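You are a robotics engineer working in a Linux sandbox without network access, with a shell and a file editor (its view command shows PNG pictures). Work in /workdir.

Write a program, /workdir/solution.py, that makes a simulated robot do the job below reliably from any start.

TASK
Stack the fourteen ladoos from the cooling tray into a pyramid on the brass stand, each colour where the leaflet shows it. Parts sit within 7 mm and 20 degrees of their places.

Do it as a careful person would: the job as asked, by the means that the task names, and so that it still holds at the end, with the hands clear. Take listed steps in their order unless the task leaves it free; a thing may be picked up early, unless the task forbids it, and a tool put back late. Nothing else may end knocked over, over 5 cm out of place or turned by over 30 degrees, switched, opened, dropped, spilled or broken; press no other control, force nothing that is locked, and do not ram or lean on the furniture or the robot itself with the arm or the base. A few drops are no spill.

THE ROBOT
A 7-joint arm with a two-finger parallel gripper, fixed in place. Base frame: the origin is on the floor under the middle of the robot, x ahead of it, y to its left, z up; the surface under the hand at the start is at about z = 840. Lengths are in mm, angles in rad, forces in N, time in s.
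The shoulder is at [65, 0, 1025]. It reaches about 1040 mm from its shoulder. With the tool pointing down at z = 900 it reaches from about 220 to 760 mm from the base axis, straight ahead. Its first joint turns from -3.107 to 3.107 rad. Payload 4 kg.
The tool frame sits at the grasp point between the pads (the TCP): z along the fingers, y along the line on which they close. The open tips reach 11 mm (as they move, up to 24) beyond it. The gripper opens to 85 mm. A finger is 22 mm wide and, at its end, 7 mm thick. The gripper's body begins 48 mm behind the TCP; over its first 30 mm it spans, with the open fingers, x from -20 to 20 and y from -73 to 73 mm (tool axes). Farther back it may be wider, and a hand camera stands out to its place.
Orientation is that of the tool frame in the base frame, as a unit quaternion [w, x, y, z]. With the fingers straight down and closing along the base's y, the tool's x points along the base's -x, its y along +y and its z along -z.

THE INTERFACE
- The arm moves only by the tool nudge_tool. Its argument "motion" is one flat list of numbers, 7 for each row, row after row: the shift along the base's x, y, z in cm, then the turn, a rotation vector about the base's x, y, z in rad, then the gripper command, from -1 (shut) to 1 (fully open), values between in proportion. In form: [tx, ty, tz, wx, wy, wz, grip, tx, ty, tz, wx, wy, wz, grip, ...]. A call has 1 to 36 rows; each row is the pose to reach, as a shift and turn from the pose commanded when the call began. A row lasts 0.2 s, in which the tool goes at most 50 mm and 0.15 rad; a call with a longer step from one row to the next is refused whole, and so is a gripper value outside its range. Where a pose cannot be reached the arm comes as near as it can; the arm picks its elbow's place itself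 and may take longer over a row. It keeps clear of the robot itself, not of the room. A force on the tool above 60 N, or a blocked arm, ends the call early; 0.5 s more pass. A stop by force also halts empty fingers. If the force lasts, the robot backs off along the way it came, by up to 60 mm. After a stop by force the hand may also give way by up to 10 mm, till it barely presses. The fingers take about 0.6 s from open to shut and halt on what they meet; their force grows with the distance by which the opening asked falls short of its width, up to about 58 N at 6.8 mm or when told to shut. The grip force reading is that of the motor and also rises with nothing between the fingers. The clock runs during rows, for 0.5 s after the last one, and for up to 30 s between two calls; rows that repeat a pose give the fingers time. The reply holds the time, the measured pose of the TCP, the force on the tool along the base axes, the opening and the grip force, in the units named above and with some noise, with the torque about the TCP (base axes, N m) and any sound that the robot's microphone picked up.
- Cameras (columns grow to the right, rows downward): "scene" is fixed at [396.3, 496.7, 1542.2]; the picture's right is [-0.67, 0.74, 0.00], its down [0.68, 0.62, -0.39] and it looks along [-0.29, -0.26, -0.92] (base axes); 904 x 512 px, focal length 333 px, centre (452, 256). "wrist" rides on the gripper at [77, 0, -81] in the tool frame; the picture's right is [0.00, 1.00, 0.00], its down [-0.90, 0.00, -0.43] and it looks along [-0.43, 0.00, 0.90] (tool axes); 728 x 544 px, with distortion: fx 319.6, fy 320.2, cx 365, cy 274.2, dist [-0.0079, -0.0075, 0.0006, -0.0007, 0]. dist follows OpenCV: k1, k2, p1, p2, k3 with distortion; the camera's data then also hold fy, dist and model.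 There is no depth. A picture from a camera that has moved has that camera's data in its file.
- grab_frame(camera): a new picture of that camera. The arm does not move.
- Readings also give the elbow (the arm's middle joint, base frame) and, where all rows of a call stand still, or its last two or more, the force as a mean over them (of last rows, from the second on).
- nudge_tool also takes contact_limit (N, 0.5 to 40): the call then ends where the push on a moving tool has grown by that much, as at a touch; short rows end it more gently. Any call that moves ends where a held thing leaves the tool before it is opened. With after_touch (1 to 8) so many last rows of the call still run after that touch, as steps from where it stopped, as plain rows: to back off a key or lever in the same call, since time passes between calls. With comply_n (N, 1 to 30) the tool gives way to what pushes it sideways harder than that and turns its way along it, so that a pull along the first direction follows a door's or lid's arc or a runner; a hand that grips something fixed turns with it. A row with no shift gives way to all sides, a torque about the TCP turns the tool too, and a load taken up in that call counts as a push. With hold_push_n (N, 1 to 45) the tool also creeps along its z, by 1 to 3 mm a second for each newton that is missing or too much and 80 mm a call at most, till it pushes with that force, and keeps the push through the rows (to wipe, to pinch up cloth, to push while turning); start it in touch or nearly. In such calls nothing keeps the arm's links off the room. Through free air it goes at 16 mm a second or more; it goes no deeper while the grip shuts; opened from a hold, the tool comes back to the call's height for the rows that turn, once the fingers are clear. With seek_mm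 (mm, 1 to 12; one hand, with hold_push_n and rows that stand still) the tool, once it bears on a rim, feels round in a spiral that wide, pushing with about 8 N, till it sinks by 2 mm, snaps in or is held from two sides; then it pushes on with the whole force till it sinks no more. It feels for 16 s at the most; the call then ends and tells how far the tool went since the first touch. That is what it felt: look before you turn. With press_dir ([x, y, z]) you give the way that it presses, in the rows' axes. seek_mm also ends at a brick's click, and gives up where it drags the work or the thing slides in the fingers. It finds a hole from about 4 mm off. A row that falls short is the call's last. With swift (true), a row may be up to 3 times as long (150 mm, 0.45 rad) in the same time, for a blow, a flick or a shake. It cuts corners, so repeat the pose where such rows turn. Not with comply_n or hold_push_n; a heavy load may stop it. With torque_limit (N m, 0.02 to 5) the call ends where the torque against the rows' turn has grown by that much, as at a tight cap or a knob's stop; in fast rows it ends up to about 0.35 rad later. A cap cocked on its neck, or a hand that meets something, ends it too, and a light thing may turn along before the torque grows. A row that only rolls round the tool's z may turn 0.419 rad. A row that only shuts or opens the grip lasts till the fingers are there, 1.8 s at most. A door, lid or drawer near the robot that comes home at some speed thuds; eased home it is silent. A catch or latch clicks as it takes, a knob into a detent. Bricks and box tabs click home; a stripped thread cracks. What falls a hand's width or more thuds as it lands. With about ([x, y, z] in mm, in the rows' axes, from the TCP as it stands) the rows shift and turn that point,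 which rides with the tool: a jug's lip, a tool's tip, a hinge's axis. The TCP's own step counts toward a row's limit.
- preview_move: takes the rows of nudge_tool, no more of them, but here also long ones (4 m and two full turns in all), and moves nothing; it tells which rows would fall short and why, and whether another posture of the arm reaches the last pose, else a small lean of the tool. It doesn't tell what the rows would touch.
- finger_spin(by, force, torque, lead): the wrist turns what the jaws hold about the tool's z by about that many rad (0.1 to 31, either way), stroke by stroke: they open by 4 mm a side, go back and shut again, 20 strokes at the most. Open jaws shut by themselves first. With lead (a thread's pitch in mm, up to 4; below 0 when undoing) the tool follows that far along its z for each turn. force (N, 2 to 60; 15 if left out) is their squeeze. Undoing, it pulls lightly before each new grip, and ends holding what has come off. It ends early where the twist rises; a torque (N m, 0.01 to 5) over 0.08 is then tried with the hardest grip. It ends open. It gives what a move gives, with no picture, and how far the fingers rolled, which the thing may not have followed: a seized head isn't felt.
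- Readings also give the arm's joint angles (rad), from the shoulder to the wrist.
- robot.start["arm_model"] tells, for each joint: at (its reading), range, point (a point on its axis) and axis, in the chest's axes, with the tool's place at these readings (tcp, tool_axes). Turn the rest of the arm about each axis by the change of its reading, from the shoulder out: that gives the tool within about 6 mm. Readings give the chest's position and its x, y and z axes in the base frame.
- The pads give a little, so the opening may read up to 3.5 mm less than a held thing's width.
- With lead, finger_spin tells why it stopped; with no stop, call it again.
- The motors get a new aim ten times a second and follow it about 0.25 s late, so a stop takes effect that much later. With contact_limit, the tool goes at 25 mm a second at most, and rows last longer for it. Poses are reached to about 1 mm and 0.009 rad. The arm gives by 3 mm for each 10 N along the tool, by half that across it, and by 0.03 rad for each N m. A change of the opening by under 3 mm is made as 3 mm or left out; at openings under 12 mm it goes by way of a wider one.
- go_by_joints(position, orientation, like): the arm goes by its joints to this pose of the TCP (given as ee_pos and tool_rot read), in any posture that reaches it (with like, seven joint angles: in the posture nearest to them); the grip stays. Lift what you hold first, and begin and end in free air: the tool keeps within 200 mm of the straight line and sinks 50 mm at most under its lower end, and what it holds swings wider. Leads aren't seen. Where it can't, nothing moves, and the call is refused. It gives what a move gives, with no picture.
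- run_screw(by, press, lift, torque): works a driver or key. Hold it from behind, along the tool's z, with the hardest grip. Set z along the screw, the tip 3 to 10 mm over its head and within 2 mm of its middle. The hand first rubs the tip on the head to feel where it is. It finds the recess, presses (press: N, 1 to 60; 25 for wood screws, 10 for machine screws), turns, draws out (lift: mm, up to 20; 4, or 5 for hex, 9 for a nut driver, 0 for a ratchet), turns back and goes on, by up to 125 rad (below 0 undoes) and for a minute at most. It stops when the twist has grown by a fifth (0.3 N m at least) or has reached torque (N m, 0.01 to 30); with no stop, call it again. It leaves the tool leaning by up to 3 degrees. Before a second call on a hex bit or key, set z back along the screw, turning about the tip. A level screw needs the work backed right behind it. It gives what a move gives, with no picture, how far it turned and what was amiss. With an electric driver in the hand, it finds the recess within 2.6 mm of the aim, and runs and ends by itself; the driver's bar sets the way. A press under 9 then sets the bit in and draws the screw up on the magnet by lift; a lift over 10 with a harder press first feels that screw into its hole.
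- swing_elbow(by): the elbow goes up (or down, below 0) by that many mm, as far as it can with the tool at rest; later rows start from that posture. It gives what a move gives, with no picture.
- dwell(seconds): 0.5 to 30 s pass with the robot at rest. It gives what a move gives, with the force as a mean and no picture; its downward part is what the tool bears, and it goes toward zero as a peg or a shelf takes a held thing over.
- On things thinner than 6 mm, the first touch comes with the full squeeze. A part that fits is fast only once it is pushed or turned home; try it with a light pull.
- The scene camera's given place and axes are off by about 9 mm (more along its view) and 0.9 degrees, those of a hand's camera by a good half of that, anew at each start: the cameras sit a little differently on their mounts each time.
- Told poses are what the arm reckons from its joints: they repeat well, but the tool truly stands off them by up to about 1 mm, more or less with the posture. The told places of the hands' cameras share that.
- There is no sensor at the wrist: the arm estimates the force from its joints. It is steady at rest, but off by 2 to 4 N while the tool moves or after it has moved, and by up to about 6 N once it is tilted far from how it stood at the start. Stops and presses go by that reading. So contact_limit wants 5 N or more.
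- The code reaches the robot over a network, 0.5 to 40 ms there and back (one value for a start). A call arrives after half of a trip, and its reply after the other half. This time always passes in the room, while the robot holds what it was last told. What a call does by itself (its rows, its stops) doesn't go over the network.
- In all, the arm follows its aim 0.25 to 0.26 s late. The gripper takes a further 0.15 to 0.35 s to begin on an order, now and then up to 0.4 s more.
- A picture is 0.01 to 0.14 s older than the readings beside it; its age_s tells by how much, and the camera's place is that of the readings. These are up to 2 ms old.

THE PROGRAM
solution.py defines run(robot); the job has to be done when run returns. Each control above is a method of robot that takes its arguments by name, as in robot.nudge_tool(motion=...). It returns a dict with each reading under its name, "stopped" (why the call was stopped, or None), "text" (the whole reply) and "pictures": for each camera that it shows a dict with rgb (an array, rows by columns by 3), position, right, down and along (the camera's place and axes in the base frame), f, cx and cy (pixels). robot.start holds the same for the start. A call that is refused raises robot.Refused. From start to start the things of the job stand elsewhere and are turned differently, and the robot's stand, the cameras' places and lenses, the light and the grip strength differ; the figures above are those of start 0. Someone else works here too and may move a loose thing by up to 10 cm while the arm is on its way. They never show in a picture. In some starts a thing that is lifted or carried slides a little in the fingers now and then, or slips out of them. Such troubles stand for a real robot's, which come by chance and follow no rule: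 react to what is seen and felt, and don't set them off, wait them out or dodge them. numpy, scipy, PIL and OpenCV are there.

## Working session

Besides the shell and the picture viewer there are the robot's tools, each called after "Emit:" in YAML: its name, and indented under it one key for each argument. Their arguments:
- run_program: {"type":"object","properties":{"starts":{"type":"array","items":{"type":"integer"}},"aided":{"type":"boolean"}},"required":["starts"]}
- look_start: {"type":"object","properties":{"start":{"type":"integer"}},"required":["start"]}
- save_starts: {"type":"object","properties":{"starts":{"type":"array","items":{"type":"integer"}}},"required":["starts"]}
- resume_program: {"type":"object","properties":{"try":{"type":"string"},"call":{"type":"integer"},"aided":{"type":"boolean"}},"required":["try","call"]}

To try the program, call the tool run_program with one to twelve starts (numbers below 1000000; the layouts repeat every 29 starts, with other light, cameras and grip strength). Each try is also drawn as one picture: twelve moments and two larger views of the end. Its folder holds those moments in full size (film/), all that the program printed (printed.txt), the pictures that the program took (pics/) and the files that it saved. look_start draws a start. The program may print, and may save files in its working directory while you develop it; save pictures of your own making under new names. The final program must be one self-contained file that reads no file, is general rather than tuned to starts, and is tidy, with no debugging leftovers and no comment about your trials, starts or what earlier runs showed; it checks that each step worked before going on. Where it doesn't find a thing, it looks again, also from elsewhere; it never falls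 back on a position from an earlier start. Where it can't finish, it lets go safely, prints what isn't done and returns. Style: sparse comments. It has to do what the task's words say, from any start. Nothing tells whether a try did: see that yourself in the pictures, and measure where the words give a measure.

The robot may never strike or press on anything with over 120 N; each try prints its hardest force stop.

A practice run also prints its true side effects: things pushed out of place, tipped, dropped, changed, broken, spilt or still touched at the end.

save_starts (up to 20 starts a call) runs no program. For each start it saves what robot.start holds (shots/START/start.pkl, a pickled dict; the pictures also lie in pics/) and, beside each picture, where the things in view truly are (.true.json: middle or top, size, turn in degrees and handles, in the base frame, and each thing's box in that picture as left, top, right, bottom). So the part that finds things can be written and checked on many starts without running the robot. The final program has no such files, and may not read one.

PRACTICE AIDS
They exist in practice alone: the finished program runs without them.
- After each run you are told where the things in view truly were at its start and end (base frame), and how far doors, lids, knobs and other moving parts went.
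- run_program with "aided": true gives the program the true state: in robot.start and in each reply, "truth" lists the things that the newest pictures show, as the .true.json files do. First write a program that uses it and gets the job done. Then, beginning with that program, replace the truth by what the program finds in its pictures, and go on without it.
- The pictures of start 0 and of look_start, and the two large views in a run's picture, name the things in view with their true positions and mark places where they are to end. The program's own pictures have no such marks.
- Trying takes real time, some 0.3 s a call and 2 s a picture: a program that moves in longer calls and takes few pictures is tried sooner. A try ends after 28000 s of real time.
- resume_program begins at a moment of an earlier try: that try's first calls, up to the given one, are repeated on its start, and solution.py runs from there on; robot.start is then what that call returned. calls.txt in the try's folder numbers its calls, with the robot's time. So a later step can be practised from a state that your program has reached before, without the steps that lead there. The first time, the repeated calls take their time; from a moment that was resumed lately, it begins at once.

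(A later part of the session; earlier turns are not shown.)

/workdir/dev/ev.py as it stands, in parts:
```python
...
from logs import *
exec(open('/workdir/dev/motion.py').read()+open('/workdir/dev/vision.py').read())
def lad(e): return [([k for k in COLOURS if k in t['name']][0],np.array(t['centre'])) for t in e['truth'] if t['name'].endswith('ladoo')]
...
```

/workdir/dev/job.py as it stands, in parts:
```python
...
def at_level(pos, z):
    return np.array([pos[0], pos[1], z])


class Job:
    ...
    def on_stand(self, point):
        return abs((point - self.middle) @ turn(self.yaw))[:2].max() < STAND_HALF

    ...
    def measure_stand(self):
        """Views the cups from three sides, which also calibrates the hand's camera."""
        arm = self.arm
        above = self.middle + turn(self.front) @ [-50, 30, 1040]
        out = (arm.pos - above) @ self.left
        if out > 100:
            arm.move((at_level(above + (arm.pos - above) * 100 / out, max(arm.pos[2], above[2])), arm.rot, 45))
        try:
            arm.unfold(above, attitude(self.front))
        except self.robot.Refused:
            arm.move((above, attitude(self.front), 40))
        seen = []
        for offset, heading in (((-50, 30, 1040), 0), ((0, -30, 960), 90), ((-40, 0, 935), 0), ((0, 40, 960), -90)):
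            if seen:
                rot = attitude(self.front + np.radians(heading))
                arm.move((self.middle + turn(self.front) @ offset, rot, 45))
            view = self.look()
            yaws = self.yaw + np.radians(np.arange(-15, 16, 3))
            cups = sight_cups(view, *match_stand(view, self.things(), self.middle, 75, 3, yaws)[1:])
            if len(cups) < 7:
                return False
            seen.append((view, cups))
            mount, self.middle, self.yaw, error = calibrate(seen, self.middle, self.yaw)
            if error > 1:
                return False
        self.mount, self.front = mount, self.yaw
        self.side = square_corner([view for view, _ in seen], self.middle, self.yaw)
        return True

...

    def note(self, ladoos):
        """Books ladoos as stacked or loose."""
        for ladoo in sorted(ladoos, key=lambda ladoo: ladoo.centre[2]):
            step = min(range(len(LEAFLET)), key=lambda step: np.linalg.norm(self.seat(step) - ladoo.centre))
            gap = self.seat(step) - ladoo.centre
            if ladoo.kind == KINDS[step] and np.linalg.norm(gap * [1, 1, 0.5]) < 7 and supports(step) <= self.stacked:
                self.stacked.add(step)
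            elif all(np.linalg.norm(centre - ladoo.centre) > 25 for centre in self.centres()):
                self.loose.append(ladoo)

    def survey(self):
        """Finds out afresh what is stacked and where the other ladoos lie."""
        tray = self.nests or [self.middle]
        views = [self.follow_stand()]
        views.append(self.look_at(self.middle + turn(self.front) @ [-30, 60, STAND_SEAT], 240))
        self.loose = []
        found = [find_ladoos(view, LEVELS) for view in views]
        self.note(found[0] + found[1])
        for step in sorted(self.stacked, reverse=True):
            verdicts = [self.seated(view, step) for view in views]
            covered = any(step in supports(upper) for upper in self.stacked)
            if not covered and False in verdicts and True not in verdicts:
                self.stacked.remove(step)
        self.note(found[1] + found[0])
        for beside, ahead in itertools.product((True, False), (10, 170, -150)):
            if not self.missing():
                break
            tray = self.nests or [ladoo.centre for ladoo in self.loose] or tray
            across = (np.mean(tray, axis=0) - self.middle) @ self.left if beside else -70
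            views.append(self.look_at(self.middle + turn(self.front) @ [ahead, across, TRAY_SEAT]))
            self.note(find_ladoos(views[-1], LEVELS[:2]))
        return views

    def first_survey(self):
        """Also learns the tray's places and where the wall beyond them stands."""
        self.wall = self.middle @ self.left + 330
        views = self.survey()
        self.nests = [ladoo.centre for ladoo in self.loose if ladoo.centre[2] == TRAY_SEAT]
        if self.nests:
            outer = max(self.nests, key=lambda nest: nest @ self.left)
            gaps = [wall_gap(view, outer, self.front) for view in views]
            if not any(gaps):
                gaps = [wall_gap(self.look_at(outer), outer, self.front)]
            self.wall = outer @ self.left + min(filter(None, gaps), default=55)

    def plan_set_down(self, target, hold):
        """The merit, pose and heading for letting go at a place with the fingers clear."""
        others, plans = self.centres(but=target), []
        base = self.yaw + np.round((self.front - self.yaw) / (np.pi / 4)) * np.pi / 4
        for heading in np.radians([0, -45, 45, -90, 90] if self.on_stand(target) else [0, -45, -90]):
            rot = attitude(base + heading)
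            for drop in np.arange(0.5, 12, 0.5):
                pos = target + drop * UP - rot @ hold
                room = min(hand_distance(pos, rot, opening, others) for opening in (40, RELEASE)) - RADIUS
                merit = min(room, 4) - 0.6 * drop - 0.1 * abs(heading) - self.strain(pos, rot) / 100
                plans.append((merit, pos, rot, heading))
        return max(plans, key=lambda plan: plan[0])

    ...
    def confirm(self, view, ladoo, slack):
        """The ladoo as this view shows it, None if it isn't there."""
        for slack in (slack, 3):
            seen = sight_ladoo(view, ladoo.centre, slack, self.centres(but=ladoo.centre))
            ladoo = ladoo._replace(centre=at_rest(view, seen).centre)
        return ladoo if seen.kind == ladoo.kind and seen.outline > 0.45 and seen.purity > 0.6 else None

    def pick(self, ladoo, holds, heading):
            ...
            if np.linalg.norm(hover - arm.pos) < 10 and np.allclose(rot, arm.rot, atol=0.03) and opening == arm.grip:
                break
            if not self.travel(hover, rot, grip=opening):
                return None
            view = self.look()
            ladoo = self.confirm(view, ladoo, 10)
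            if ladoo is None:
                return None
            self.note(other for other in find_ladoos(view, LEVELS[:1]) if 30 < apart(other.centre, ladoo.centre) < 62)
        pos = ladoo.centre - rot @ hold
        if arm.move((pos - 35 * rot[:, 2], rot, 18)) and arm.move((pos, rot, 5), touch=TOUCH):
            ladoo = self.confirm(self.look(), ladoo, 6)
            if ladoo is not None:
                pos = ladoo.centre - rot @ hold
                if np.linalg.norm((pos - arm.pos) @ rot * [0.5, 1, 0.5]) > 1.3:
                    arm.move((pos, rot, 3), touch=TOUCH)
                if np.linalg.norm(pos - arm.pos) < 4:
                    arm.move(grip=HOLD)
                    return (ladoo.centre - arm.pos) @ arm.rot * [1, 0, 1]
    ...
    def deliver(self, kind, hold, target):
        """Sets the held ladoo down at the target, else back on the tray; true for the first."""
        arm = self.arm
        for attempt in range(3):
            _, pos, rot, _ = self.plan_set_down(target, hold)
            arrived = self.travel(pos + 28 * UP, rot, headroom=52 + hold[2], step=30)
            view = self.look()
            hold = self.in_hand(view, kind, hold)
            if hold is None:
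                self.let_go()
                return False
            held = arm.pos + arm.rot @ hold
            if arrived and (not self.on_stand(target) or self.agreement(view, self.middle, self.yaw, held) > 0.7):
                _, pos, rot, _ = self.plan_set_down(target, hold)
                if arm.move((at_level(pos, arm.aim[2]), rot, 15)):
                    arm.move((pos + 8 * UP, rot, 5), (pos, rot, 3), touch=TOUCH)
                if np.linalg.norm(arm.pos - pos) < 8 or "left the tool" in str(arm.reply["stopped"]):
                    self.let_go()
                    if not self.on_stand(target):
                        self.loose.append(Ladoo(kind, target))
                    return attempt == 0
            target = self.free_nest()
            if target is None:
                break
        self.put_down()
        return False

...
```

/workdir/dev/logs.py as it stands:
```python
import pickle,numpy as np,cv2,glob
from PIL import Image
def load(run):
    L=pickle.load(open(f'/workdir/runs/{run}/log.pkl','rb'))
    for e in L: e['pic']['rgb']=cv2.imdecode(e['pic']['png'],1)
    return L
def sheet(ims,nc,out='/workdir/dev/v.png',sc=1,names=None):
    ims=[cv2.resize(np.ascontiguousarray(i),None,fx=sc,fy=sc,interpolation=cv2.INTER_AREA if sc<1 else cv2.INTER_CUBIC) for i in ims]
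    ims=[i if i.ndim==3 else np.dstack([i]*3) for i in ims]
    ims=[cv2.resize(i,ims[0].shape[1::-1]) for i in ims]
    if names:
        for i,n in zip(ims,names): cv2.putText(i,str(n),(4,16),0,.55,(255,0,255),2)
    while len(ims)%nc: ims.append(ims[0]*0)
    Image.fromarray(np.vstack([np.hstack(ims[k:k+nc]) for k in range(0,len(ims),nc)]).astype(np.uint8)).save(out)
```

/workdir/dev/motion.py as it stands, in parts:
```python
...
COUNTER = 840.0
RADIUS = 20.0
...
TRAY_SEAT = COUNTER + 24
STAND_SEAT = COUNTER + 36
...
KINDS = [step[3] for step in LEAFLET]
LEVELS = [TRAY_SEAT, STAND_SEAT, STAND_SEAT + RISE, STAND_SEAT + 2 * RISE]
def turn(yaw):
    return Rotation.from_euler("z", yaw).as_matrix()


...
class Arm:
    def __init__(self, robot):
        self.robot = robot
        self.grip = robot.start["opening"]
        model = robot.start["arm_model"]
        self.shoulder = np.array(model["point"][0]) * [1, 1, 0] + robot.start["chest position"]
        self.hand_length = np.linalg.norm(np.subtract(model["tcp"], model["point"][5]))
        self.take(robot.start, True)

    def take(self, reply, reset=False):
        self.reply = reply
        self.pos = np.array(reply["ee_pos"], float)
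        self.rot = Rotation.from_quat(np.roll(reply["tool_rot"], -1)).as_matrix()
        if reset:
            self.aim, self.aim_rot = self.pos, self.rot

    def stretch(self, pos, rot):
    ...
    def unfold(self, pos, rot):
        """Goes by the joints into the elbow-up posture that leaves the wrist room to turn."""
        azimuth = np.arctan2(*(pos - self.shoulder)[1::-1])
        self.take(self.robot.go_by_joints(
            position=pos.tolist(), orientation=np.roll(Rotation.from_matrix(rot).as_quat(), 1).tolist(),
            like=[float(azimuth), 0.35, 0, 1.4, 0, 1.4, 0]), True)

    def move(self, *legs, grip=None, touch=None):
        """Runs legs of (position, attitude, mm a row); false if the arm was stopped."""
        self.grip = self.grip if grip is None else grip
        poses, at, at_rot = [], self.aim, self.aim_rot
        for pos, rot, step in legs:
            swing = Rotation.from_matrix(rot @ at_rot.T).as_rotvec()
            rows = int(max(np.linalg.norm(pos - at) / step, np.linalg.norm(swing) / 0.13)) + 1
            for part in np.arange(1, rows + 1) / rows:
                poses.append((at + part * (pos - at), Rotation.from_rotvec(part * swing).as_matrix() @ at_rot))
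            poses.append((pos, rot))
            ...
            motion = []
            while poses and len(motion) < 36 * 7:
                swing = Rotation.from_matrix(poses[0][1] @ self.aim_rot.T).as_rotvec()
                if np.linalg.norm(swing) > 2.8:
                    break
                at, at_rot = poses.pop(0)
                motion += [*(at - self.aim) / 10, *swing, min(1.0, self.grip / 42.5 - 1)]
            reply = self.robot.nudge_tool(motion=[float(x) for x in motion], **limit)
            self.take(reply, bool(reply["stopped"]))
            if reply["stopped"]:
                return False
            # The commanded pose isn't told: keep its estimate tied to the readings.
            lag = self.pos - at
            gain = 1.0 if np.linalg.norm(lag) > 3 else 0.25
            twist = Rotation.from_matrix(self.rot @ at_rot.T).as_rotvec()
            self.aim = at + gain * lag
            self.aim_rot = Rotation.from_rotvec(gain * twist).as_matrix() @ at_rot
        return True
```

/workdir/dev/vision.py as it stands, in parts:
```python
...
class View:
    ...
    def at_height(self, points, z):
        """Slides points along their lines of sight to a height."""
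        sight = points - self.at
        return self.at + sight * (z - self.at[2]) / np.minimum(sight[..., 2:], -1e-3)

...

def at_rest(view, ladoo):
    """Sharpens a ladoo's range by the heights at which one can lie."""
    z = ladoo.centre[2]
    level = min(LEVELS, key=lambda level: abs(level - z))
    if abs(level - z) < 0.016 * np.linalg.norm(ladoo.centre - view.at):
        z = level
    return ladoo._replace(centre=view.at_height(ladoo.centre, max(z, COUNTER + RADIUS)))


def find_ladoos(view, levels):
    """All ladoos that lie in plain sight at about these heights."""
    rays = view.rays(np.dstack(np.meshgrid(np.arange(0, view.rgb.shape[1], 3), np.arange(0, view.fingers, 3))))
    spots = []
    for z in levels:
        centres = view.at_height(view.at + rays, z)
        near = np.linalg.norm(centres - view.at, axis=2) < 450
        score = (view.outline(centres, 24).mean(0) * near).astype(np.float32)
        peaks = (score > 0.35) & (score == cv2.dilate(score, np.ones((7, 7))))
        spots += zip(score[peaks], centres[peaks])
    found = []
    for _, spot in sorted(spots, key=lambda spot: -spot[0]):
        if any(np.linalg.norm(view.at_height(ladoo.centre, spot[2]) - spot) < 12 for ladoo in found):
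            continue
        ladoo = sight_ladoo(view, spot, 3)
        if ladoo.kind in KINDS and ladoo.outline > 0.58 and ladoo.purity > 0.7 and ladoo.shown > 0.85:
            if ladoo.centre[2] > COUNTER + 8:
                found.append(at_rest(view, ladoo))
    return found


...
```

View /workdir/dev/v.png

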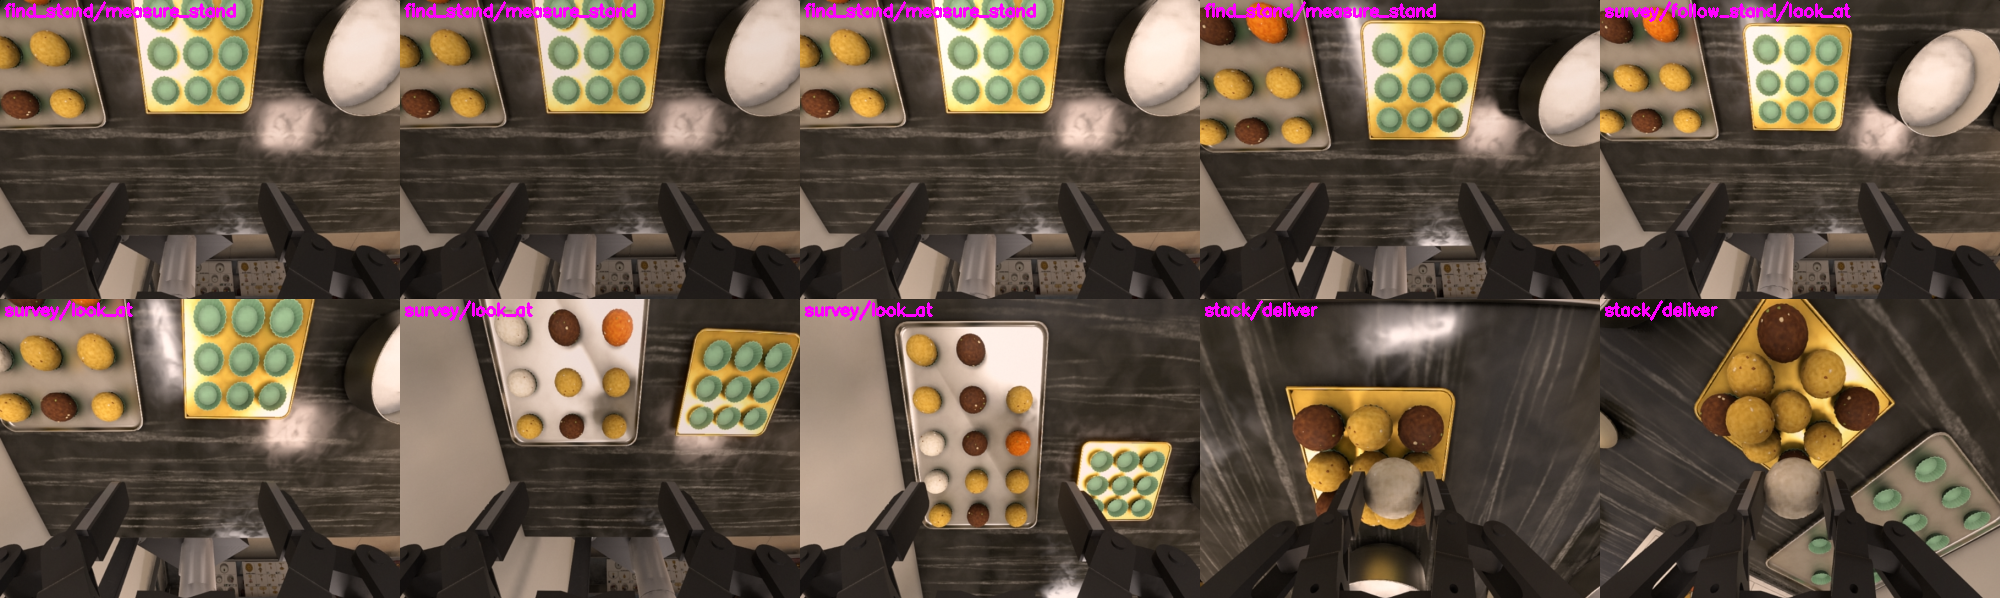

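```bash
cd /workdir/dev && cat > ed.py <<'EOF'
def ed(f,*pairs):
    s=open(f).read()
    for a,b in zip(pairs[::2],pairs[1::2]):
        assert s.count(a)==1,(s.count(a),a)
        s=s.replace(a,b)
    open(f,'w').write(s)
def cut(f,a,b,new=''):
    s=open(f).read(); i=s.index(a); j=s.index(b,i); open(f,'w').write(s[:i]+new+s[j:])
EOF
python - <<'EOF'
from ed import *
cut('vision.py','def at_rest','def find_ladoos')
ed('vision.py','''        if ladoo.kind in KINDS and ladoo.outline > 0.58 and ladoo.purity > 0.7 and ladoo.shown > 0.85:
            if ladoo.centre[2] > COUNTER + 8:
                found.append(at_rest(view, ladoo))
''','''        if ladoo.kind in KINDS and ladoo.outline > 0.58 and ladoo.purity > 0.7 and ladoo.shown > 0.85:
            found.append(ladoo)
''')
ed('motion.py','''            self.take(reply, bool(reply["stopped"]))
            if reply["stopped"]:
                return False
            # The commanded pose isn't told: keep its estimate tied to the readings.
            lag = self.pos - at
            gain = 1.0 if np.linalg.norm(lag) > 3 else 0.25
            twist = Rotation.from_matrix(self.rot @ at_rot.T).as_rotvec()
''','''            self.take(reply)
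            lag, twist = self.pos - at, Rotation.from_matrix(self.rot @ at_rot.T).as_rotvec()
            if reply["stopped"] or np.linalg.norm(lag) > 5 or np.linalg.norm(twist) > 0.05:
                return False
            # The commanded pose isn't told: keep its estimate tied to the readings.
            gain = 1.0 if np.linalg.norm(lag) > 3 else 0.25
''','''    def take(self, reply, reset=False):''','''    def take(self, reply):''','''        if reset:
            self.aim, self.aim_rot = self.pos, self.rot
''','''        self.aim, self.aim_rot = self.pos, self.rot
''','self.take(robot.start, True)','self.take(robot.start)','1.4, 0]), True)','1.4, 0]))','false if the arm was stopped','false if the arm was stopped or fell short')
ed('job.py','''        above = self.middle + turn(self.front) @ [-50, 30, 1040]
''','''        stations = (((-20, 20, 1080), 0), ((0, -30, 960), 90), ((-35, 0, 940), 0), ((0, 40, 960), -90))
        above = self.middle + turn(self.front) @ stations[0][0]
''','''for offset, heading in (((-50, 30, 1040), 0), ((0, -30, 960), 90), ((-40, 0, 935), 0), ((0, 40, 960), -90)):''','for offset, heading in stations:',
'self.middle, 75, 3, yaws','self.middle, 90, 3, yaws',
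'[-30, 60, STAND_SEAT], 240','[5, 70, STAND_SEAT], 240',
'''    def note(self, ladoos):''','''    def at_rest(self, view, ladoo):
        """Sharpens a ladoo's range by the heights at which one can lie."""
        z, distance = ladoo.centre[2], np.linalg.norm(ladoo.centre - view.at)
        if self.on_stand(ladoo.centre):
            level = min(LEVELS[1:], key=lambda level: abs(level - z))
        else:
            level = TRAY_SEAT
        z = level if -0.016 * distance < z - level < 0.035 * distance else max(z, COUNTER + RADIUS)
        return ladoo._replace(centre=view.at_height(ladoo.centre, z))

    def find(self, view, levels):
        return [self.at_rest(view, ladoo) for ladoo in find_ladoos(view, levels)]

    def note(self, ladoos):''',
'found = [find_ladoos(view, LEVELS) for','found = [self.find(view, LEVELS) for',
'self.note(find_ladoos(views[-1], LEVELS[:2]))','self.note(self.find(views[-1], LEVELS[:2]))',
'other in find_ladoos(view, LEVELS[:1])','other in self.find(view, LEVELS[:1])',
'centre=at_rest(view, seen)','centre=self.at_rest(view, seen)',
'''[ladoo.centre for ladoo in self.loose if ladoo.centre[2] == TRAY_SEAT]''','''[at_level(ladoo.centre, TRAY_SEAT) for ladoo in self.loose if not self.on_stand(ladoo.centre)]''',
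'''    def plan_set_down(self, target, hold):''','''    def plan_set_down(self, target, hold, turning=True):''',
'''        for heading in np.radians([0, -45, 45, -90, 90] if self.on_stand(target) else [0, -45, -90]):
''','''        headings = np.radians([0, -45, 45, -90, 90] if self.on_stand(target) else [0, -45, -90])
        now = np.arctan2(*(self.arm.rot[:, 0] @ turn(base))[1::-1])
        for heading in headings if turning else [min(headings, key=lambda heading: abs(heading - now))]:
''',
'''- 0.1 * abs(heading) - self.strain''','''- 0.3 * abs(heading - now + 0.1) - self.strain''',
'''                _, pos, rot, _ = self.plan_set_down(target, hold)
                if arm''','''                _, pos, rot, _ = self.plan_set_down(target, hold, turning=False)
                if arm''',
'''        if arm.move((pos - 35''','''        if arm.move((pos - 35''')
EOF
cat > mk.sh <<'EOF'
#!/bin/bash
cd /workdir/dev && cat motion.py vision.py job.py "$@" > ../solution.py && cd .. && python -c "import solution"
EOF
chmod +x mk.sh && ./mk.sh hooks.py
```

```text
(no output)
```

Emit:
run_program:
  starts: [26,18,19,24]
  aided: true

```text
start 26: the program ran to its end; ended at 335 s after 218 calls; force stops 0; side effects: none; picture: runs/017_start26/film.png
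truly, at the start (base frame, mm): date and nut ladoo middle [378.0, 601.0, 864.0], turned 96.0 degrees; almond besan ladoo middle [328.0, 650.0, 864.0], turned -13.0 degrees; date and nut ladoo middle [425.0, 650.0, 864.0], turned 58.0 degrees; almond besan ladoo middle [285.0, 407.0, 864.0], turned -119.0 degrees; almond besan ladoo middle [375.0, 699.0, 864.0], turned 63.0 degrees; almond besan ladoo middle [185.0, 505.0, 864.0], turned 166.0 degrees; date and nut ladoo middle [235.0, 456.0, 864.0], turned -33.0 degrees; almond besan ladoo middle [283.0, 504.0, 864.0], turned 168.0 degrees; date and nut ladoo middle [330.0, 553.0, 864.0], turned 30.0 degrees; coconut rava ladoo middle [280.0, 602.0, 864.0], turned 43.0 degrees; almond besan ladoo middle [428.0, 553.0, 864.0], turned -106.0 degrees; almond besan ladoo middle [333.0, 455.0, 864.0], turned 71.0 degrees; coconut rava ladoo middle [233.0, 553.0, 864.0], turned -88.0 degrees; saffron boondi ladoo middle [380.0, 504.0, 864.0], turned 97.0 degrees; steel sugar bowl middle [608.0, 170.0, 871.0], turned -45.0 degrees; steel raisin bowl middle [711.0, 11.0, 860.0], turned -45.0 degrees
truly, at the end (base frame, mm): date and nut ladoo middle [460.0, 254.0, 876.0], turned 95.0 degrees; almond besan ladoo middle [492.0, 318.0, 899.0], turned -34.0 degrees; date and nut ladoo middle [395.0, 318.0, 876.0], turned 13.0 degrees; almond besan ladoo middle [427.0, 318.0, 900.0], turned 60.0 degrees; almond besan ladoo middle [427.0, 286.0, 876.0], turned -110.0 degrees; date and nut ladoo middle [524.0, 318.0, 876.0], turned -48.0 degrees; almond besan ladoo middle [427.0, 350.0, 876.0], turned 167.0 degrees; date and nut ladoo middle [460.0, 383.0, 876.0], turned 2.0 degrees; coconut rava ladoo middle [459.0, 286.0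, 900.0], turned 103.0 degrees; almond besan ladoo middle [491.0, 285.0, 876.0], turned 91.0 degrees; almond besan ladoo middle [492.0, 351.0, 876.0], turned 70.0 degrees; coconut rava ladoo middle [459.0, 350.0, 899.0], turned 172.0 degrees; saffron boondi ladoo middle [460.0, 318.0, 923.0], turned 100.0 degrees; square brass sweet stand middle [460.0, 318.0, 852.0], turned -45.0 degrees; steel sugar bowl middle [608.0, 170.0, 871.0], turned -45.0 degrees; long steel cooling tray middle [330.0, 553.0, 846.0], turned -44.0 degrees
The pyramid is complete.
cpu 15 pics 66

start 18: the program ran to its end; ended at 328 s after 226 calls; force stops 0; side effects: none; picture: runs/017_start18/film.png
truly, at the start (base frame, mm): date and nut ladoo middle [391.0, 588.0, 864.0], turned 103.0 degrees; almond besan ladoo middle [335.0, 631.0, 864.0], turned -6.0 degrees; date and nut ladoo middle [432.0, 642.0, 864.0], turned 65.0 degrees; almond besan ladoo middle [322.0, 384.0, 864.0], turned -112.0 degrees; almond besan ladoo middle [377.0, 685.0, 864.0], turned 70.0 degrees; almond besan ladoo middle [211.0, 469.0, 864.0], turned 173.0 degrees; date and nut ladoo middle [266.0, 427.0, 864.0], turned -27.0 degrees; almond besan ladoo middle [308.0, 481.0, 864.0], turned 175.0 degrees; date and nut ladoo middle [349.0, 534.0, 864.0], turned 37.0 degrees; coconut rava ladoo middle [294.0, 577.0, 864.0], turned 49.0 degrees; almond besan ladoo middle [446.0, 545.0, 864.0], turned -99.0 degrees; almond besan ladoo middle [363.0, 438.0, 864.0], turned 78.0 degrees; coconut rava ladoo middle [252.0, 523.0, 864.0], turned -81.0 degrees; saffron boondi ladoo middle [405.0, 492.0, 864.0], turned 104.0 degrees
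truly, at the end (base frame, mm): date and nut ladoo middle [460.0, 254.0, 876.0], turned 105.0 degrees; almond besan ladoo middle [491.0, 318.0, 899.0], turned -46.0 degrees; date and nut ladoo middle [395.0, 318.0, 876.0], turned 19.0 degrees; almond besan ladoo middle [491.0, 351.0, 876.0], turned -139.0 degrees; almond besan ladoo middle [427.0, 319.0, 900.0], turned 83.0 degrees; almond besan ladoo middle [427.0, 287.0, 876.0], turned 174.0 degrees; date and nut ladoo middle [524.0, 318.0, 876.0], turned -54.0 degrees; almond besan ladoo middle [491.0, 286.0, 876.0], turned 173.0 degrees; date and nut ladoo middle [460.0, 383.0, 876.0], turned -9.0 degrees; coconut rava ladoo middle [459.0, 286.0, 900.0], turned -8.0 degrees; almond besan ladoo middle [427.0, 351.0, 876.0], turned -135.0 degrees; almond besan ladoo middle [459.0, 318.0, 876.0], turned 97.0 degrees; coconut rava ladoo middle [459.0, 351.0, 900.0], turned -125.0 degrees; saffron boondi ladoo middle [460.0, 318.0, 923.0], turned 103.0 degrees; square brass sweet stand middle [459.0, 318.0, 852.0], turned -45.0 degrees; steel sugar bowl middle [608.0, 170.0, 871.0], turned -45.0 degrees
[49 t229] STOP stopped in row 4: the held thing left the tool; the commanded pose is now the measured one [334.3 627.4 880.5] [0.7, 0.5, -0.3] 
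The pyramid is complete.
cpu 17 pics 70

start 19: the program ran to its end; ended at 331 s after 220 calls; force stops 0; side effects: none; picture: runs/017_start19/film.png
truly, at the start (base frame, mm): date and nut ladoo middle [405.0, 603.0, 864.0], turned 91.0 degrees; almond besan ladoo middle [360.0, 656.0, 864.0], turned -19.0 degrees; date and nut ladoo middle [457.0, 647.0, 864.0], turned 53.0 degrees; almond besan ladoo middle [295.0, 418.0, 864.0], turned -124.0 degrees; almond besan ladoo middle [412.0, 700.0, 864.0], turned 58.0 degrees; almond besan ladoo middle [204.0, 525.0, 864.0], turned 161.0 degrees; date and nut ladoo middle [250.0, 471.0, 864.0], turned -39.0 degrees; almond besan ladoo middle [301.0, 515.0, 864.0], turned 163.0 degrees; date and nut ladoo middle [353.0, 559.0, 864.0], turned 25.0 degrees; coconut rava ladoo middle [308.0, 612.0, 864.0], turned 37.0 degrees; almond besan ladoo middle [451.0, 549.0, 864.0], turned -111.0 degrees; almond besan ladoo middle [347.0, 462.0, 864.0], turned 65.0 degrees; coconut rava ladoo middle [256.0, 568.0, 864.0], turned -94.0 degrees; saffron boondi ladoo middle [399.0, 505.0, 864.0], turned 92.0 degrees; long steel cooling tray middle [353.0, 559.0, 846.0], turned -50.0 degrees
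truly, at the end (base frame, mm): date and nut ladoo middle [495.0, 418.0, 876.0], turned 39.0 degrees; almond besan ladoo middle [462.0, 322.0, 876.0], turned -54.0 degrees; date and nut ladoo middle [430.0, 354.0, 876.0], turned 22.0 degrees; almond besan ladoo middle [527.0, 321.0, 876.0], turned -122.0 degrees; almond besan ladoo middle [527.0, 354.0, 899.0], turned 42.0 degrees; almond besan ladoo middle [462.0, 354.0, 900.0], turned -158.0 degrees; date and nut ladoo middle [495.0, 289.0, 876.0], turned -45.0 degrees; almond besan ladoo middle [462.0, 386.0, 876.0], turned 164.0 degrees; date and nut ladoo middle [560.0, 354.0, 876.0], turned -13.0 degrees; coconut rava ladoo middle [495.0, 386.0, 899.0], turned 47.0 degrees; almond besan ladoo middle [527.0, 386.0, 876.0], turned 68.0 degrees; coconut rava ladoo middle [495.0, 321.0, 900.0], turned -115.0 degrees; saffron boondi ladoo middle [495.0, 354.0, 923.0], turned 93.0 degrees; square brass sweet stand middle [495.0, 354.0, 852.0], turned -45.0 degrees; steel sugar bowl middle [643.0, 205.0, 871.0], turned -45.0 degrees; long steel cooling tray middle [353.0, 559.0, 846.0], turned -50.0 degrees
The pyramid is complete.
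cpu 16 pics 67

start 24: the program ran to its end; ended at 331 s after 215 calls; force stops 0; side effects: none; picture: runs/017_start24/film.png
truly, at the start (base frame, mm): date and nut ladoo middle [668.0, 157.0, 864.0], turned 57.0 degrees; almond besan ladoo middle [661.0, 226.0, 864.0], turned -53.0 degrees; date and nut ladoo middle [736.0, 164.0, 864.0], turned 18.0 degrees; almond besan ladoo middle [473.0, 66.0, 864.0], turned -159.0 degrees; almond besan ladoo middle [729.0, 234.0, 864.0], turned 23.0 degrees; almond besan ladoo middle [458.0, 205.0, 864.0], turned 127.0 degrees; date and nut ladoo middle [465.0, 135.0, 864.0], turned -73.0 degrees; almond besan ladoo middle [533.0, 143.0, 864.0], turned 129.0 degrees; date and nut ladoo middle [601.0, 150.0, 864.0], turned -9.0 degrees; coconut rava ladoo middle [593.0, 219.0, 864.0], turned 3.0 degrees; almond besan ladoo middle [676.0, 87.0, 864.0], turned -145.0 degrees; almond besan ladoo middle [540.0, 73.0, 864.0], turned 31.0 degrees; coconut rava ladoo middle [526.0, 212.0, 864.0], turned -128.0 degrees; saffron boondi ladoo middle [608.0, 80.0, 864.0], turned 58.0 degrees; square brass sweet stand middle [550.0, -100.0, 852.0], turned -90.0 degrees; steel sugar bowl middle [550.0, -310.0, 871.0], turned -90.0 degrees
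truly, at the end (base frame, mm): date and nut ladoo middle [504.0, -146.0, 876.0], turned 54.0 degrees; almond besan ladoo middle [573.0, -122.0, 899.0], turned -54.0 degrees; date and nut ladoo middle [504.0, -54.0, 876.0], turned 2.0 degrees; almond besan ladoo middle [549.0, -99.0, 876.0], turned -165.0 degrees; almond besan ladoo middle [527.0, -77.0, 900.0], turned 70.0 degrees; almond besan ladoo middle [504.0, -100.0, 876.0], turned 158.0 degrees; date and nut ladoo middle [595.0, -146.0, 876.0], turned -107.0 degrees; almond besan ladoo middle [550.0, -54.0, 876.0], turned 129.0 degrees; date and nut ladoo middle [595.0, -54.0, 876.0], turned -53.0 degrees; coconut rava ladoo middle [527.0, -123.0, 900.0], turned 63.0 degrees; almond besan ladoo middle [550.0, -146.0, 876.0], turned -148.0 degrees; almond besan ladoo middle [596.0, -99.0, 876.0], turned 31.0 degrees; coconut rava ladoo middle [573.0, -77.0, 900.0], turned 122.0 degrees; saffron boondi ladoo middle [550.0, -100.0, 923.0], turned 61.0 degrees; square brass sweet stand middle [550.0, -100.0, 852.0], turned -90.0 degrees; steel sugar bowl middle [550.0, -310.0, 871.0], turned -90.0 degrees
The pyramid is complete.
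cpu 15 pics 65
```

```bash
cd /workdir && grep -n "^\[4[6-9] \|^\[5[01] " runs/017_start18/trace.txt | cut -c1-200; for r in 26 18 19 24; do grep -h "pick\|in_hand" runs/017_start$r/trace.txt | grep -o "open [0-9.]*\( f [0-9.]*\)\?" | awk '{printf "%s%s ",$2,($4?"/"$4:"")}'; echo; done; grep -h plan_grasp runs/017_start19/trace.txt | cut -c1-100 | awk 'NR%2==0'; python -c "
import sys; sys.path.insert(0,'dev')
from logs import *
L=load('017_start18')
S=[L[i] for i in (48,49,50,51)]
for e in S: print(e['tag'],e['pos'],e['opening'],min((np.linalg.norm(np.array(t['centre'])-e['pos']),((np.array(t['centre'])-e['pos'])@e['rot']).round(1).tolist()) for t in e['truth']))
sheet([e['pic']['rgb'] for e in S],4,names=[e['tag'] for e in S],sc=.6)
"
```

```text
97:[46 t212] in_hand date [ 3.9 -0.  14. ] -> [ 4.1 -0.  13.7] open 39.3
98:[46 t212] agreement 0.99
99:[46 t218] deliver True
100:[47 t221] seated 8 True
101:[47 t221] agreement 1.00
102:[47 t221] plan_grasp cost 7 hold [ 0.  0. 17.] open 54 [ 30. -15. 180.]
103:[48 t223] confirm besan[336.2 631.7 864. ] o0.87 p1.00 -> besan[335.3 631.4 864. ] o0.87 p1.00
104:[48 t223] plan_grasp cost 7 hold [ 0.  0. 17.] open 54 [ 30. -15. 180.]
105:[49 t227] confirm besan[335.3 631.4 864. ] o0.87 p1.00 -> besan[334.9 631.6 864. ] o0.87 p1.00
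106:[49 t229] pick [-0.1 -0.  17. ] open 47.9 f 0.0
107:[50 t233] in_hand besan [-0.1 -0.  17. ] -> [ 0.9  0.  16.6] open 40.0
108:[50 t233] agreement 0.97
109:[50 t239] deliver True
110:[51 t240] seated 9 True
111:[51 t240] agreement 1.00
112:[51 t240] plan_grasp cost 1 hold [ 0.  0. 17.] open 54 [-45.   0. 180.]
39.6/3.7 39.6 38.9/1.6 38.9 39.2/0.9 39.2 39.6/2.6 39.6 39.6/3.4 39.6 39.6/4.0 39.6 39.6/1.7 39.6 38.9/1.2 38.9 39.2/0.8 39.2 40.0/2.3 40.0 40.0/3.9 40.0 40.0/4.2 40.0 40.0/4.2 40.0 40.0/4.3 40.0 
39.6/3.8 39.6 39.3/0.5 39.3 38.8/1.8 38.8 39.6/3.0 39.6 39.6/4.6 39.6 39.6/2.2 39.6 39.6/4.3 39.6 38.8/2.1 38.8 39.3/1.5 39.3 47.9 40.0 40.0/5.0 40.0 40.0/4.8 40.0 40.0/5.4 40.0 40.0/5.5 40.0 
39.5/4.0 39.5 39.2/0.9 39.2 38.8/2.0 38.8 39.5/3.6 39.5 39.5/4.8 39.5 39.5/2.5 39.5 39.5/4.0 39.5 39.2/1.2 39.2 38.8/1.6 38.8 40.0/4.7 40.0 40.0/5.5 40.0 40.0/5.9 40.0 40.0/5.7 40.0 40.0/5.7 40.0 
39.6/3.6 39.6 39.3/0.6 39.3 38.8/2.1 38.8 39.6/2.8 39.6 39.6/4.6 39.6 39.6/1.9 39.6 39.6/3.7 39.6 39.3/0.8 39.3 38.8/1.9 38.8 40.0/3.9 40.0 40.0/4.9 40.0 40.0/5.2 40.0 40.0/4.8 40.0 40.0/5.5 40.0 
[8 t33] plan_grasp cost 0 hold [ 0.   0.  14.5] open 54 [  0.   0. 180.]
[12 t53] plan_grasp cost 1 hold [ 0.   0.  14.5] open 54 [-60.   0. 180.]
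[16 t75] plan_grasp cost 6 hold [ 0.   0.  14.5] open 54 [-30. -10. 180.]
[20 t97] plan_grasp cost 3 hold [ 0.   0.  14.5] open 54 [  0. -10. 180.]
[24 t116] plan_grasp cost 0 hold [ 4.   0.  14.5] open 54 [ 45.   0. 180.]
[28 t138] plan_grasp cost 0 hold [ 4.   0.  14.5] open 54 [-45.   0. 180.]
[32 t158] plan_grasp cost 7 hold [ 0.   0.  14.5] open 54 [ 30. -15. 180.]
[36 t178] plan_grasp cost 0 hold [ 4.   0.  14.5] open 54 [ 45.   0. 180.]
[40 t200] plan_grasp cost 12 hold [ 4.   0.  14.5] open 54 [-15. -20. 180.]
[44 t220] plan_grasp cost 18 hold [ 0.  0. 17.] open 54 [ 15. -25. 180.]
[48 t240] plan_grasp cost 3 hold [ 0.  0. 17.] open 54 [-90.  10. 180.]
[50 t245] plan_grasp cost 2 hold [ 0.  0. 17.] open 54 [-90.   0. 180.]
[54 t269] plan_grasp cost 9 hold [ 0.  0. 17.] open 54 [-75.  10. 180.]
[58 t288] plan_grasp cost 4 hold [ 0.  0. 17.] open 54 [-90.  10. 180.]
[62 t311] plan_grasp cost 0 hold [ 0.  0. 17.] open 54 [  0.   0. 180.]
stack/pick [330.2 610.2 948. ] 54.7 (np.float64(86.66994865580571), [-1.3, -1.0, 86.7])
stack/pick [334.2 627.4 880.1] 54.7 (np.float64(16.516960979550714), [-0.5, -0.2, 16.5])
stack/deliver [491.6 318.4 946.8] 40.0 (np.float64(16.809521111560507), [-0.0, 0.6, 16.8])
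stack/look_at [ 424.3  284.  1010.8] 46.4 (np.float64(134.55158861938418), [71.2, 23.0, 111.8])
```

View /workdir/dev/v.png

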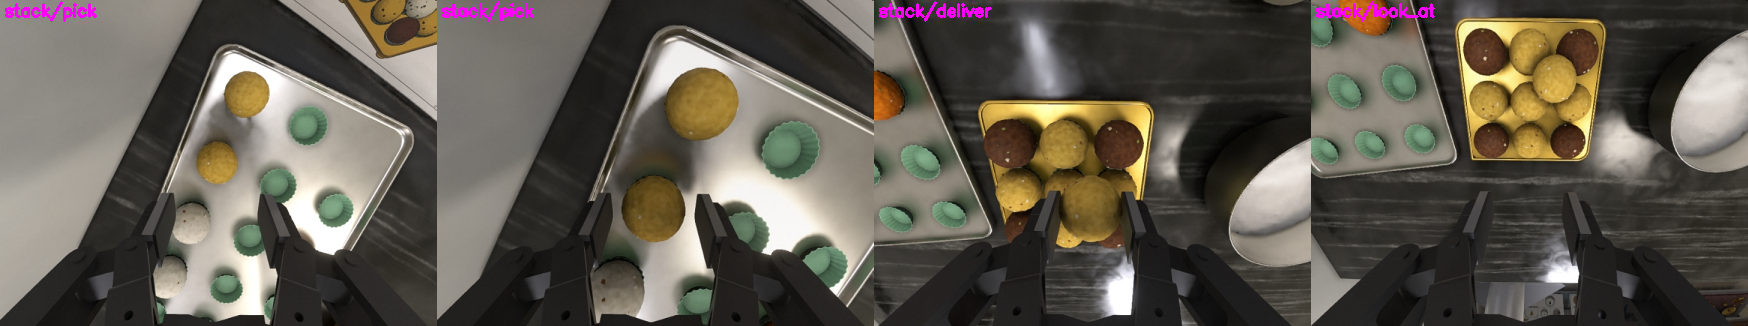

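```bash
cd /workdir && for r in 009_start5 010_start5 011_start8; do echo == $r; head -c 1500 runs/$r/printed.txt | cut -c1-330; echo; done; tail -32 runs/011_start8/solution.py | cut -c1-220; grep -n -B2 -A2 " 22[789]\.[0-9] s" runs/017_start18/calls.txt
```

```text
== 009_start5
mode 2
almond besan ladoo
42 [(10.3, 42.5, 0.2, None), (11.0, 42.5, 0.0, None), (11.8, 42.5, 0.0, None)]
39 [(13.0, 40.0, 0.9, None), (13.7, 40.0, 1.0, None), (14.5, 40.0, 1.3, None)]
38 [(15.9, 40.0, 7.1, None), (16.6, 40.0, 7.1, None), (17.4, 40.0, 7.0, None)]
38 [(20.4, 40.0, 5.6, None), (21.1, 40.0, 5.5, None), (21.9, 40.0, 5.6, None)]
almond besan ladoo
42 [(27.9, 42.0, 0.1, None), (28.7, 42.0, 0.0, None), (29.4, 42.0, 0.1, None)]
39 [(30.6, 40.0, 2.7, None), (31.4, 40.0, 1.9, None), (32.1, 40.0, 1.6, None)]
38 [(33.8, 40.0, 6.8, None), (34.5, 40.0, 6.5, None), (35.2, 40.0, 6.8, None)]
38 [(38.2, 40.0, 5.8, None), (39.0, 40.0, 5.7, None), (39.7, 40.0, 6.0, None)]
date and nut ladoo
42 [(46.0, 42.0, 0.1, None), (46.7, 42.0, 0.1, None), (47.5, 42.0, 0.0, None)]
39 [(48.7, 39.2, 0.9, None), (49.4, 39.2, 0.9, None), (50.2, 39.2, 0.8, None)]
38 [(50.9, 39.2, 0.9, None), (51.6, 39.2, 0.9, None), (52.4, 39.2, 0.8, None)]
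38 [(55.2, 38.8, 1.8, None), (55.9, 38.8, 1.6, None), (56.6, 38.8, 2.1, None)]
saffron boondi ladoo
42 [(63.1, 42.5, 0.0, None), (63.9, 42.5, 0.1, None), (64.6, 42.5, 0.1, None)]
39 [(65.8, 40.0, 0.8, None), (66.6, 40.0, 0.6, None), (67.3, 40.0, 0.7, None)]
38 [(69.0, 40.0, 22.6, None), (69.7, 47.5, 0.0, 'STOP'), (70.4, 40.0, 5.6, None)]
38 [(73.2, 40.0, 5.6, None), (73.9, 40.0, 5.6, None), (74.7, 40.0, 5.7, None)]

== 010_start5
crush t 203.1 cmd [494.  141.9 880. ] pos [493.8, 141.4, 880.2] F [0.2, 0.0, 0.0] g 0 open 18.0 gf 38.5
(False, 54, 38.5) [3.8, 2.0, 1.9, 2.8, 2.2, 2.2, 2.0, 2.6, 2.9, 1.9, 2.2, 2.4, 2.2, 2.3, 2.9, 2.2]
(False, 54, 38) [4.6, 4.2, '[(40.0, 4.8), (40.0, 4.4)]', '[(39.5, 51.9), (40.0, 6.4)]', 4.1, '[(40.0, 51.0), (40.0, 4.1)]', '[(39.5, 51.2), (40.0, 5.8)]', 3.7, 4.1, 4.2, 4.0, 4.2, 3.5, '[(40.0, 2.4), (46.0, 0.0)]', 3.9, 4.3]
(False, 44, 38.5) [2.2, 2.2, 1.7, 2.5, 1.7, 4.4, 1.9, 1.7, 1.8, 1.7, 1.7, 1.8, 1.8, 4.5, 1.5, 1.5]
(False, 44, 39) [0.9, 1.1, 1.5, 0.7, 1.4, 2.0, 1.0, 1.1, 1.2, 0.5, 1.1, 1.0, 0.6, 2.1, 1.1, 0.4]
(False, 54, 37.5) [6.7, 6.7, 6.5, 6.7, 6.6, 7.6, 6.5, 7.2, 6.3, 6.5, 6.7, 6.9, 6.7, 7.5, 6.8, 7.3]
(True, 54, 38.5) [1.3, 0.7, 1.3, 1.0]
(True, 54, 38) [2.2, 2.6, 1.7, 1.7]
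(True, 44, 38.5) [1.3, 1.2, 1.8, 2.1]
(True, 44, 39) [0.6, 1.0, 1.6, 1.2]
(True, 54, 37.5) [6.9, 5.6, 6.4, 6.2]

== 011_start8
(True, 38.5) 1.7 1.3 1.3 1.7
(True, 37.5) 3.1 6.6 [(37.6, 0.0), (37.6, 0.0)] [(46.8, 1.9), (38.4, 3.2)]
(True, 37.25) 3.4 [(37.6, 0.1), (38.1, 0.1)]
(True, 37) 4.5
(True, 36.75) 4.5
(True, 36.5) 5.4
(True, 36.25) 4.7
(True, 36) 4.7
(True, 35.5) 8.1
(False, 38.8) 2.7 3.3 2.7 3.1 3.3 3.4 3.0 3.8 3.5 3.7 3.6 3.9
(False, 38.6) 4.1 1.1 1.1 5.2 1.4 1.3 1.2 1.5 1.3 1.8 2.0 1.1
(False, 38.4) 5.1 3.4 4.2 5.5 3.8 3.3 3.0 3.3 3.5 3.4 3.5 3.5
(False, 38.2) 5.2 5.1 5.1 5.5 4.3 4.7 4.8 4.6 4.5 5.4 4.6 4.8
(False, 37.8) 5.6 5.4 5.4 5.1 5.2 5.0 5.7 6.2 5.6 6.1 5.3 5.3
(False, 37.6) 6.9 6.6 6.9 7.0 5.4 6.8 5.3 5.5 7.1 7.5 7.2 7.0
(False, 37.4) 7.6 7.3 6.7 7.2 6.4 7.5 7.3 6.9 7.4 7.5 7.7 7.4
(False, 37.2) 11.5 11.4 9.9 10.9 11.6 [(40.0, 12.2), (40.0, 11.3)] 11.1 11.5 11.8 11.8 [(40.0, 12.1), (40.0, 11.3)] 11.3
(False, 37) 11.5 11.2 10.7 11.7 [(39.6, 14.6), (39.6, 14.4)] 10.5 [(39.6, 13.5), (39.6, 14.2)] [(39.6, 14.2), (39.6, 14.0)] [(40.0, 13.9), (40.0, 15.0)] [(39.6, 15.1), (39.6, 14.7)] [(40.0, 14.3), (40.0, 14.4)] [(40.0, 14.1), (40.0, 14.0)]

        n=max(1,int(np.ceil(max(np.linalg.norm(d)/step,np.linalg.norm(rv)/.13))))
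        rows=[]
        for k in list(range(1,n+1))+[n]*hold: rows+=list(d*k/n/10)+list(rv*k/n)+[min(1,s.g/42.5-1)]
        s.last=s.r.nudge_tool(motion=[float(x) for x in rows],**kw); s.p=p; s.R=R
        if s.last['stopped']: print('STOP',s.last['stopped']); s.p=np.array(s.last['ee_pos'],float); s.R=quat(s.last['tool_rot'])
        return s.last
    def show(s,tag=''):
        l=s.last; print(tag,'t',l['time_s'],'cmd',s.p.round(1),'pos',l['ee_pos'],'F',l['wrist_force'],'g',round(s.g,1),'open',l['opening'],'gf',l['grasp_force'])
    def snap(s,name,cam='wrist'):
        r=s.r.grab_frame(camera=cam); d={k:s.last.get(k) for k in ('ee_pos','tool_rot','opening','grasp_force')}; d['truth']=r.get('truth'); d['pic']=dict(r['pictures'][cam])
        pickle.dump(d,open(name+'.pkl','wb')); return r
def run(robot):
    a=Arm(robot)
    sg=1 if robot.start['joint angles'][6]<0 else -1
    a.go([500,0,1050],pose(.8*sg),g=54); a.go([500,0,1000],pose(2.*sg),g=54); a.go([500,50,960],pose(-3.14))
    L=[t for t in robot.start['truth'] if 'ladoo' in t['name']]
    L.sort(key=lambda t:t['centre'][1]+t['centre'][0]*.8)
    L=[t for t in L if t['name'][:4]=='date'][:3]+[t for t in L if t['name'][:4]!='date'][:3]
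    import collections; res=collections.defaultdict(list); rng=np.random.default_rng(1); sg=1
    for t in L:
        B=np.array(t['centre']); date=t['name'][:4]=='date'
        a.go(B+[0,0,70],pose(3.14),g=54); a.go(B+[0,0,16],pose(3.14),step=15)
        for g in 4*((38.5,37.5,37.25,37,36.75,36.5,36.25,36,35.5) if date else (38.8,38.6,38.4,38.2,37.8,37.6,37.4,37.2,37)):
            y=rng.uniform(-.1,.1); sg=-sg
            r=robot.nudge_tool(motion=[0,y,0,0,0,0,54/42.5-1]*4+[0,y,0,0,0,0,g/42.5-1]+[0,y,.011*sg,0,0,0,g/42.5-1]); o=[(r['opening'],r['grasp_force'],r['stopped'])]
            r=robot.nudge_tool(motion=[0,-y,0,0,0,0,g/42.5-1]); o.append((r['opening'],r['grasp_force'],r['stopped']))
            a.last=r
            bad=any(x[0]>41 or x[1]>12 or x[2] for x in o)
            res[date,g].append(str([(x[0],x[1]) for x in o]) if bad else o[-1][1])
            if bad and date: break
        a.go(g=54,hold=3); a.go(B+[0,0,70],pose(3.14))
    for k,v in res.items(): print(k,*v)
155-155 226.7 s nudge_tool
156-156 226.7 s grab_frame
157:157 228.8 s nudge_tool
158-158 232.9 s nudge_tool
159-159 232.9 s grab_frame
```

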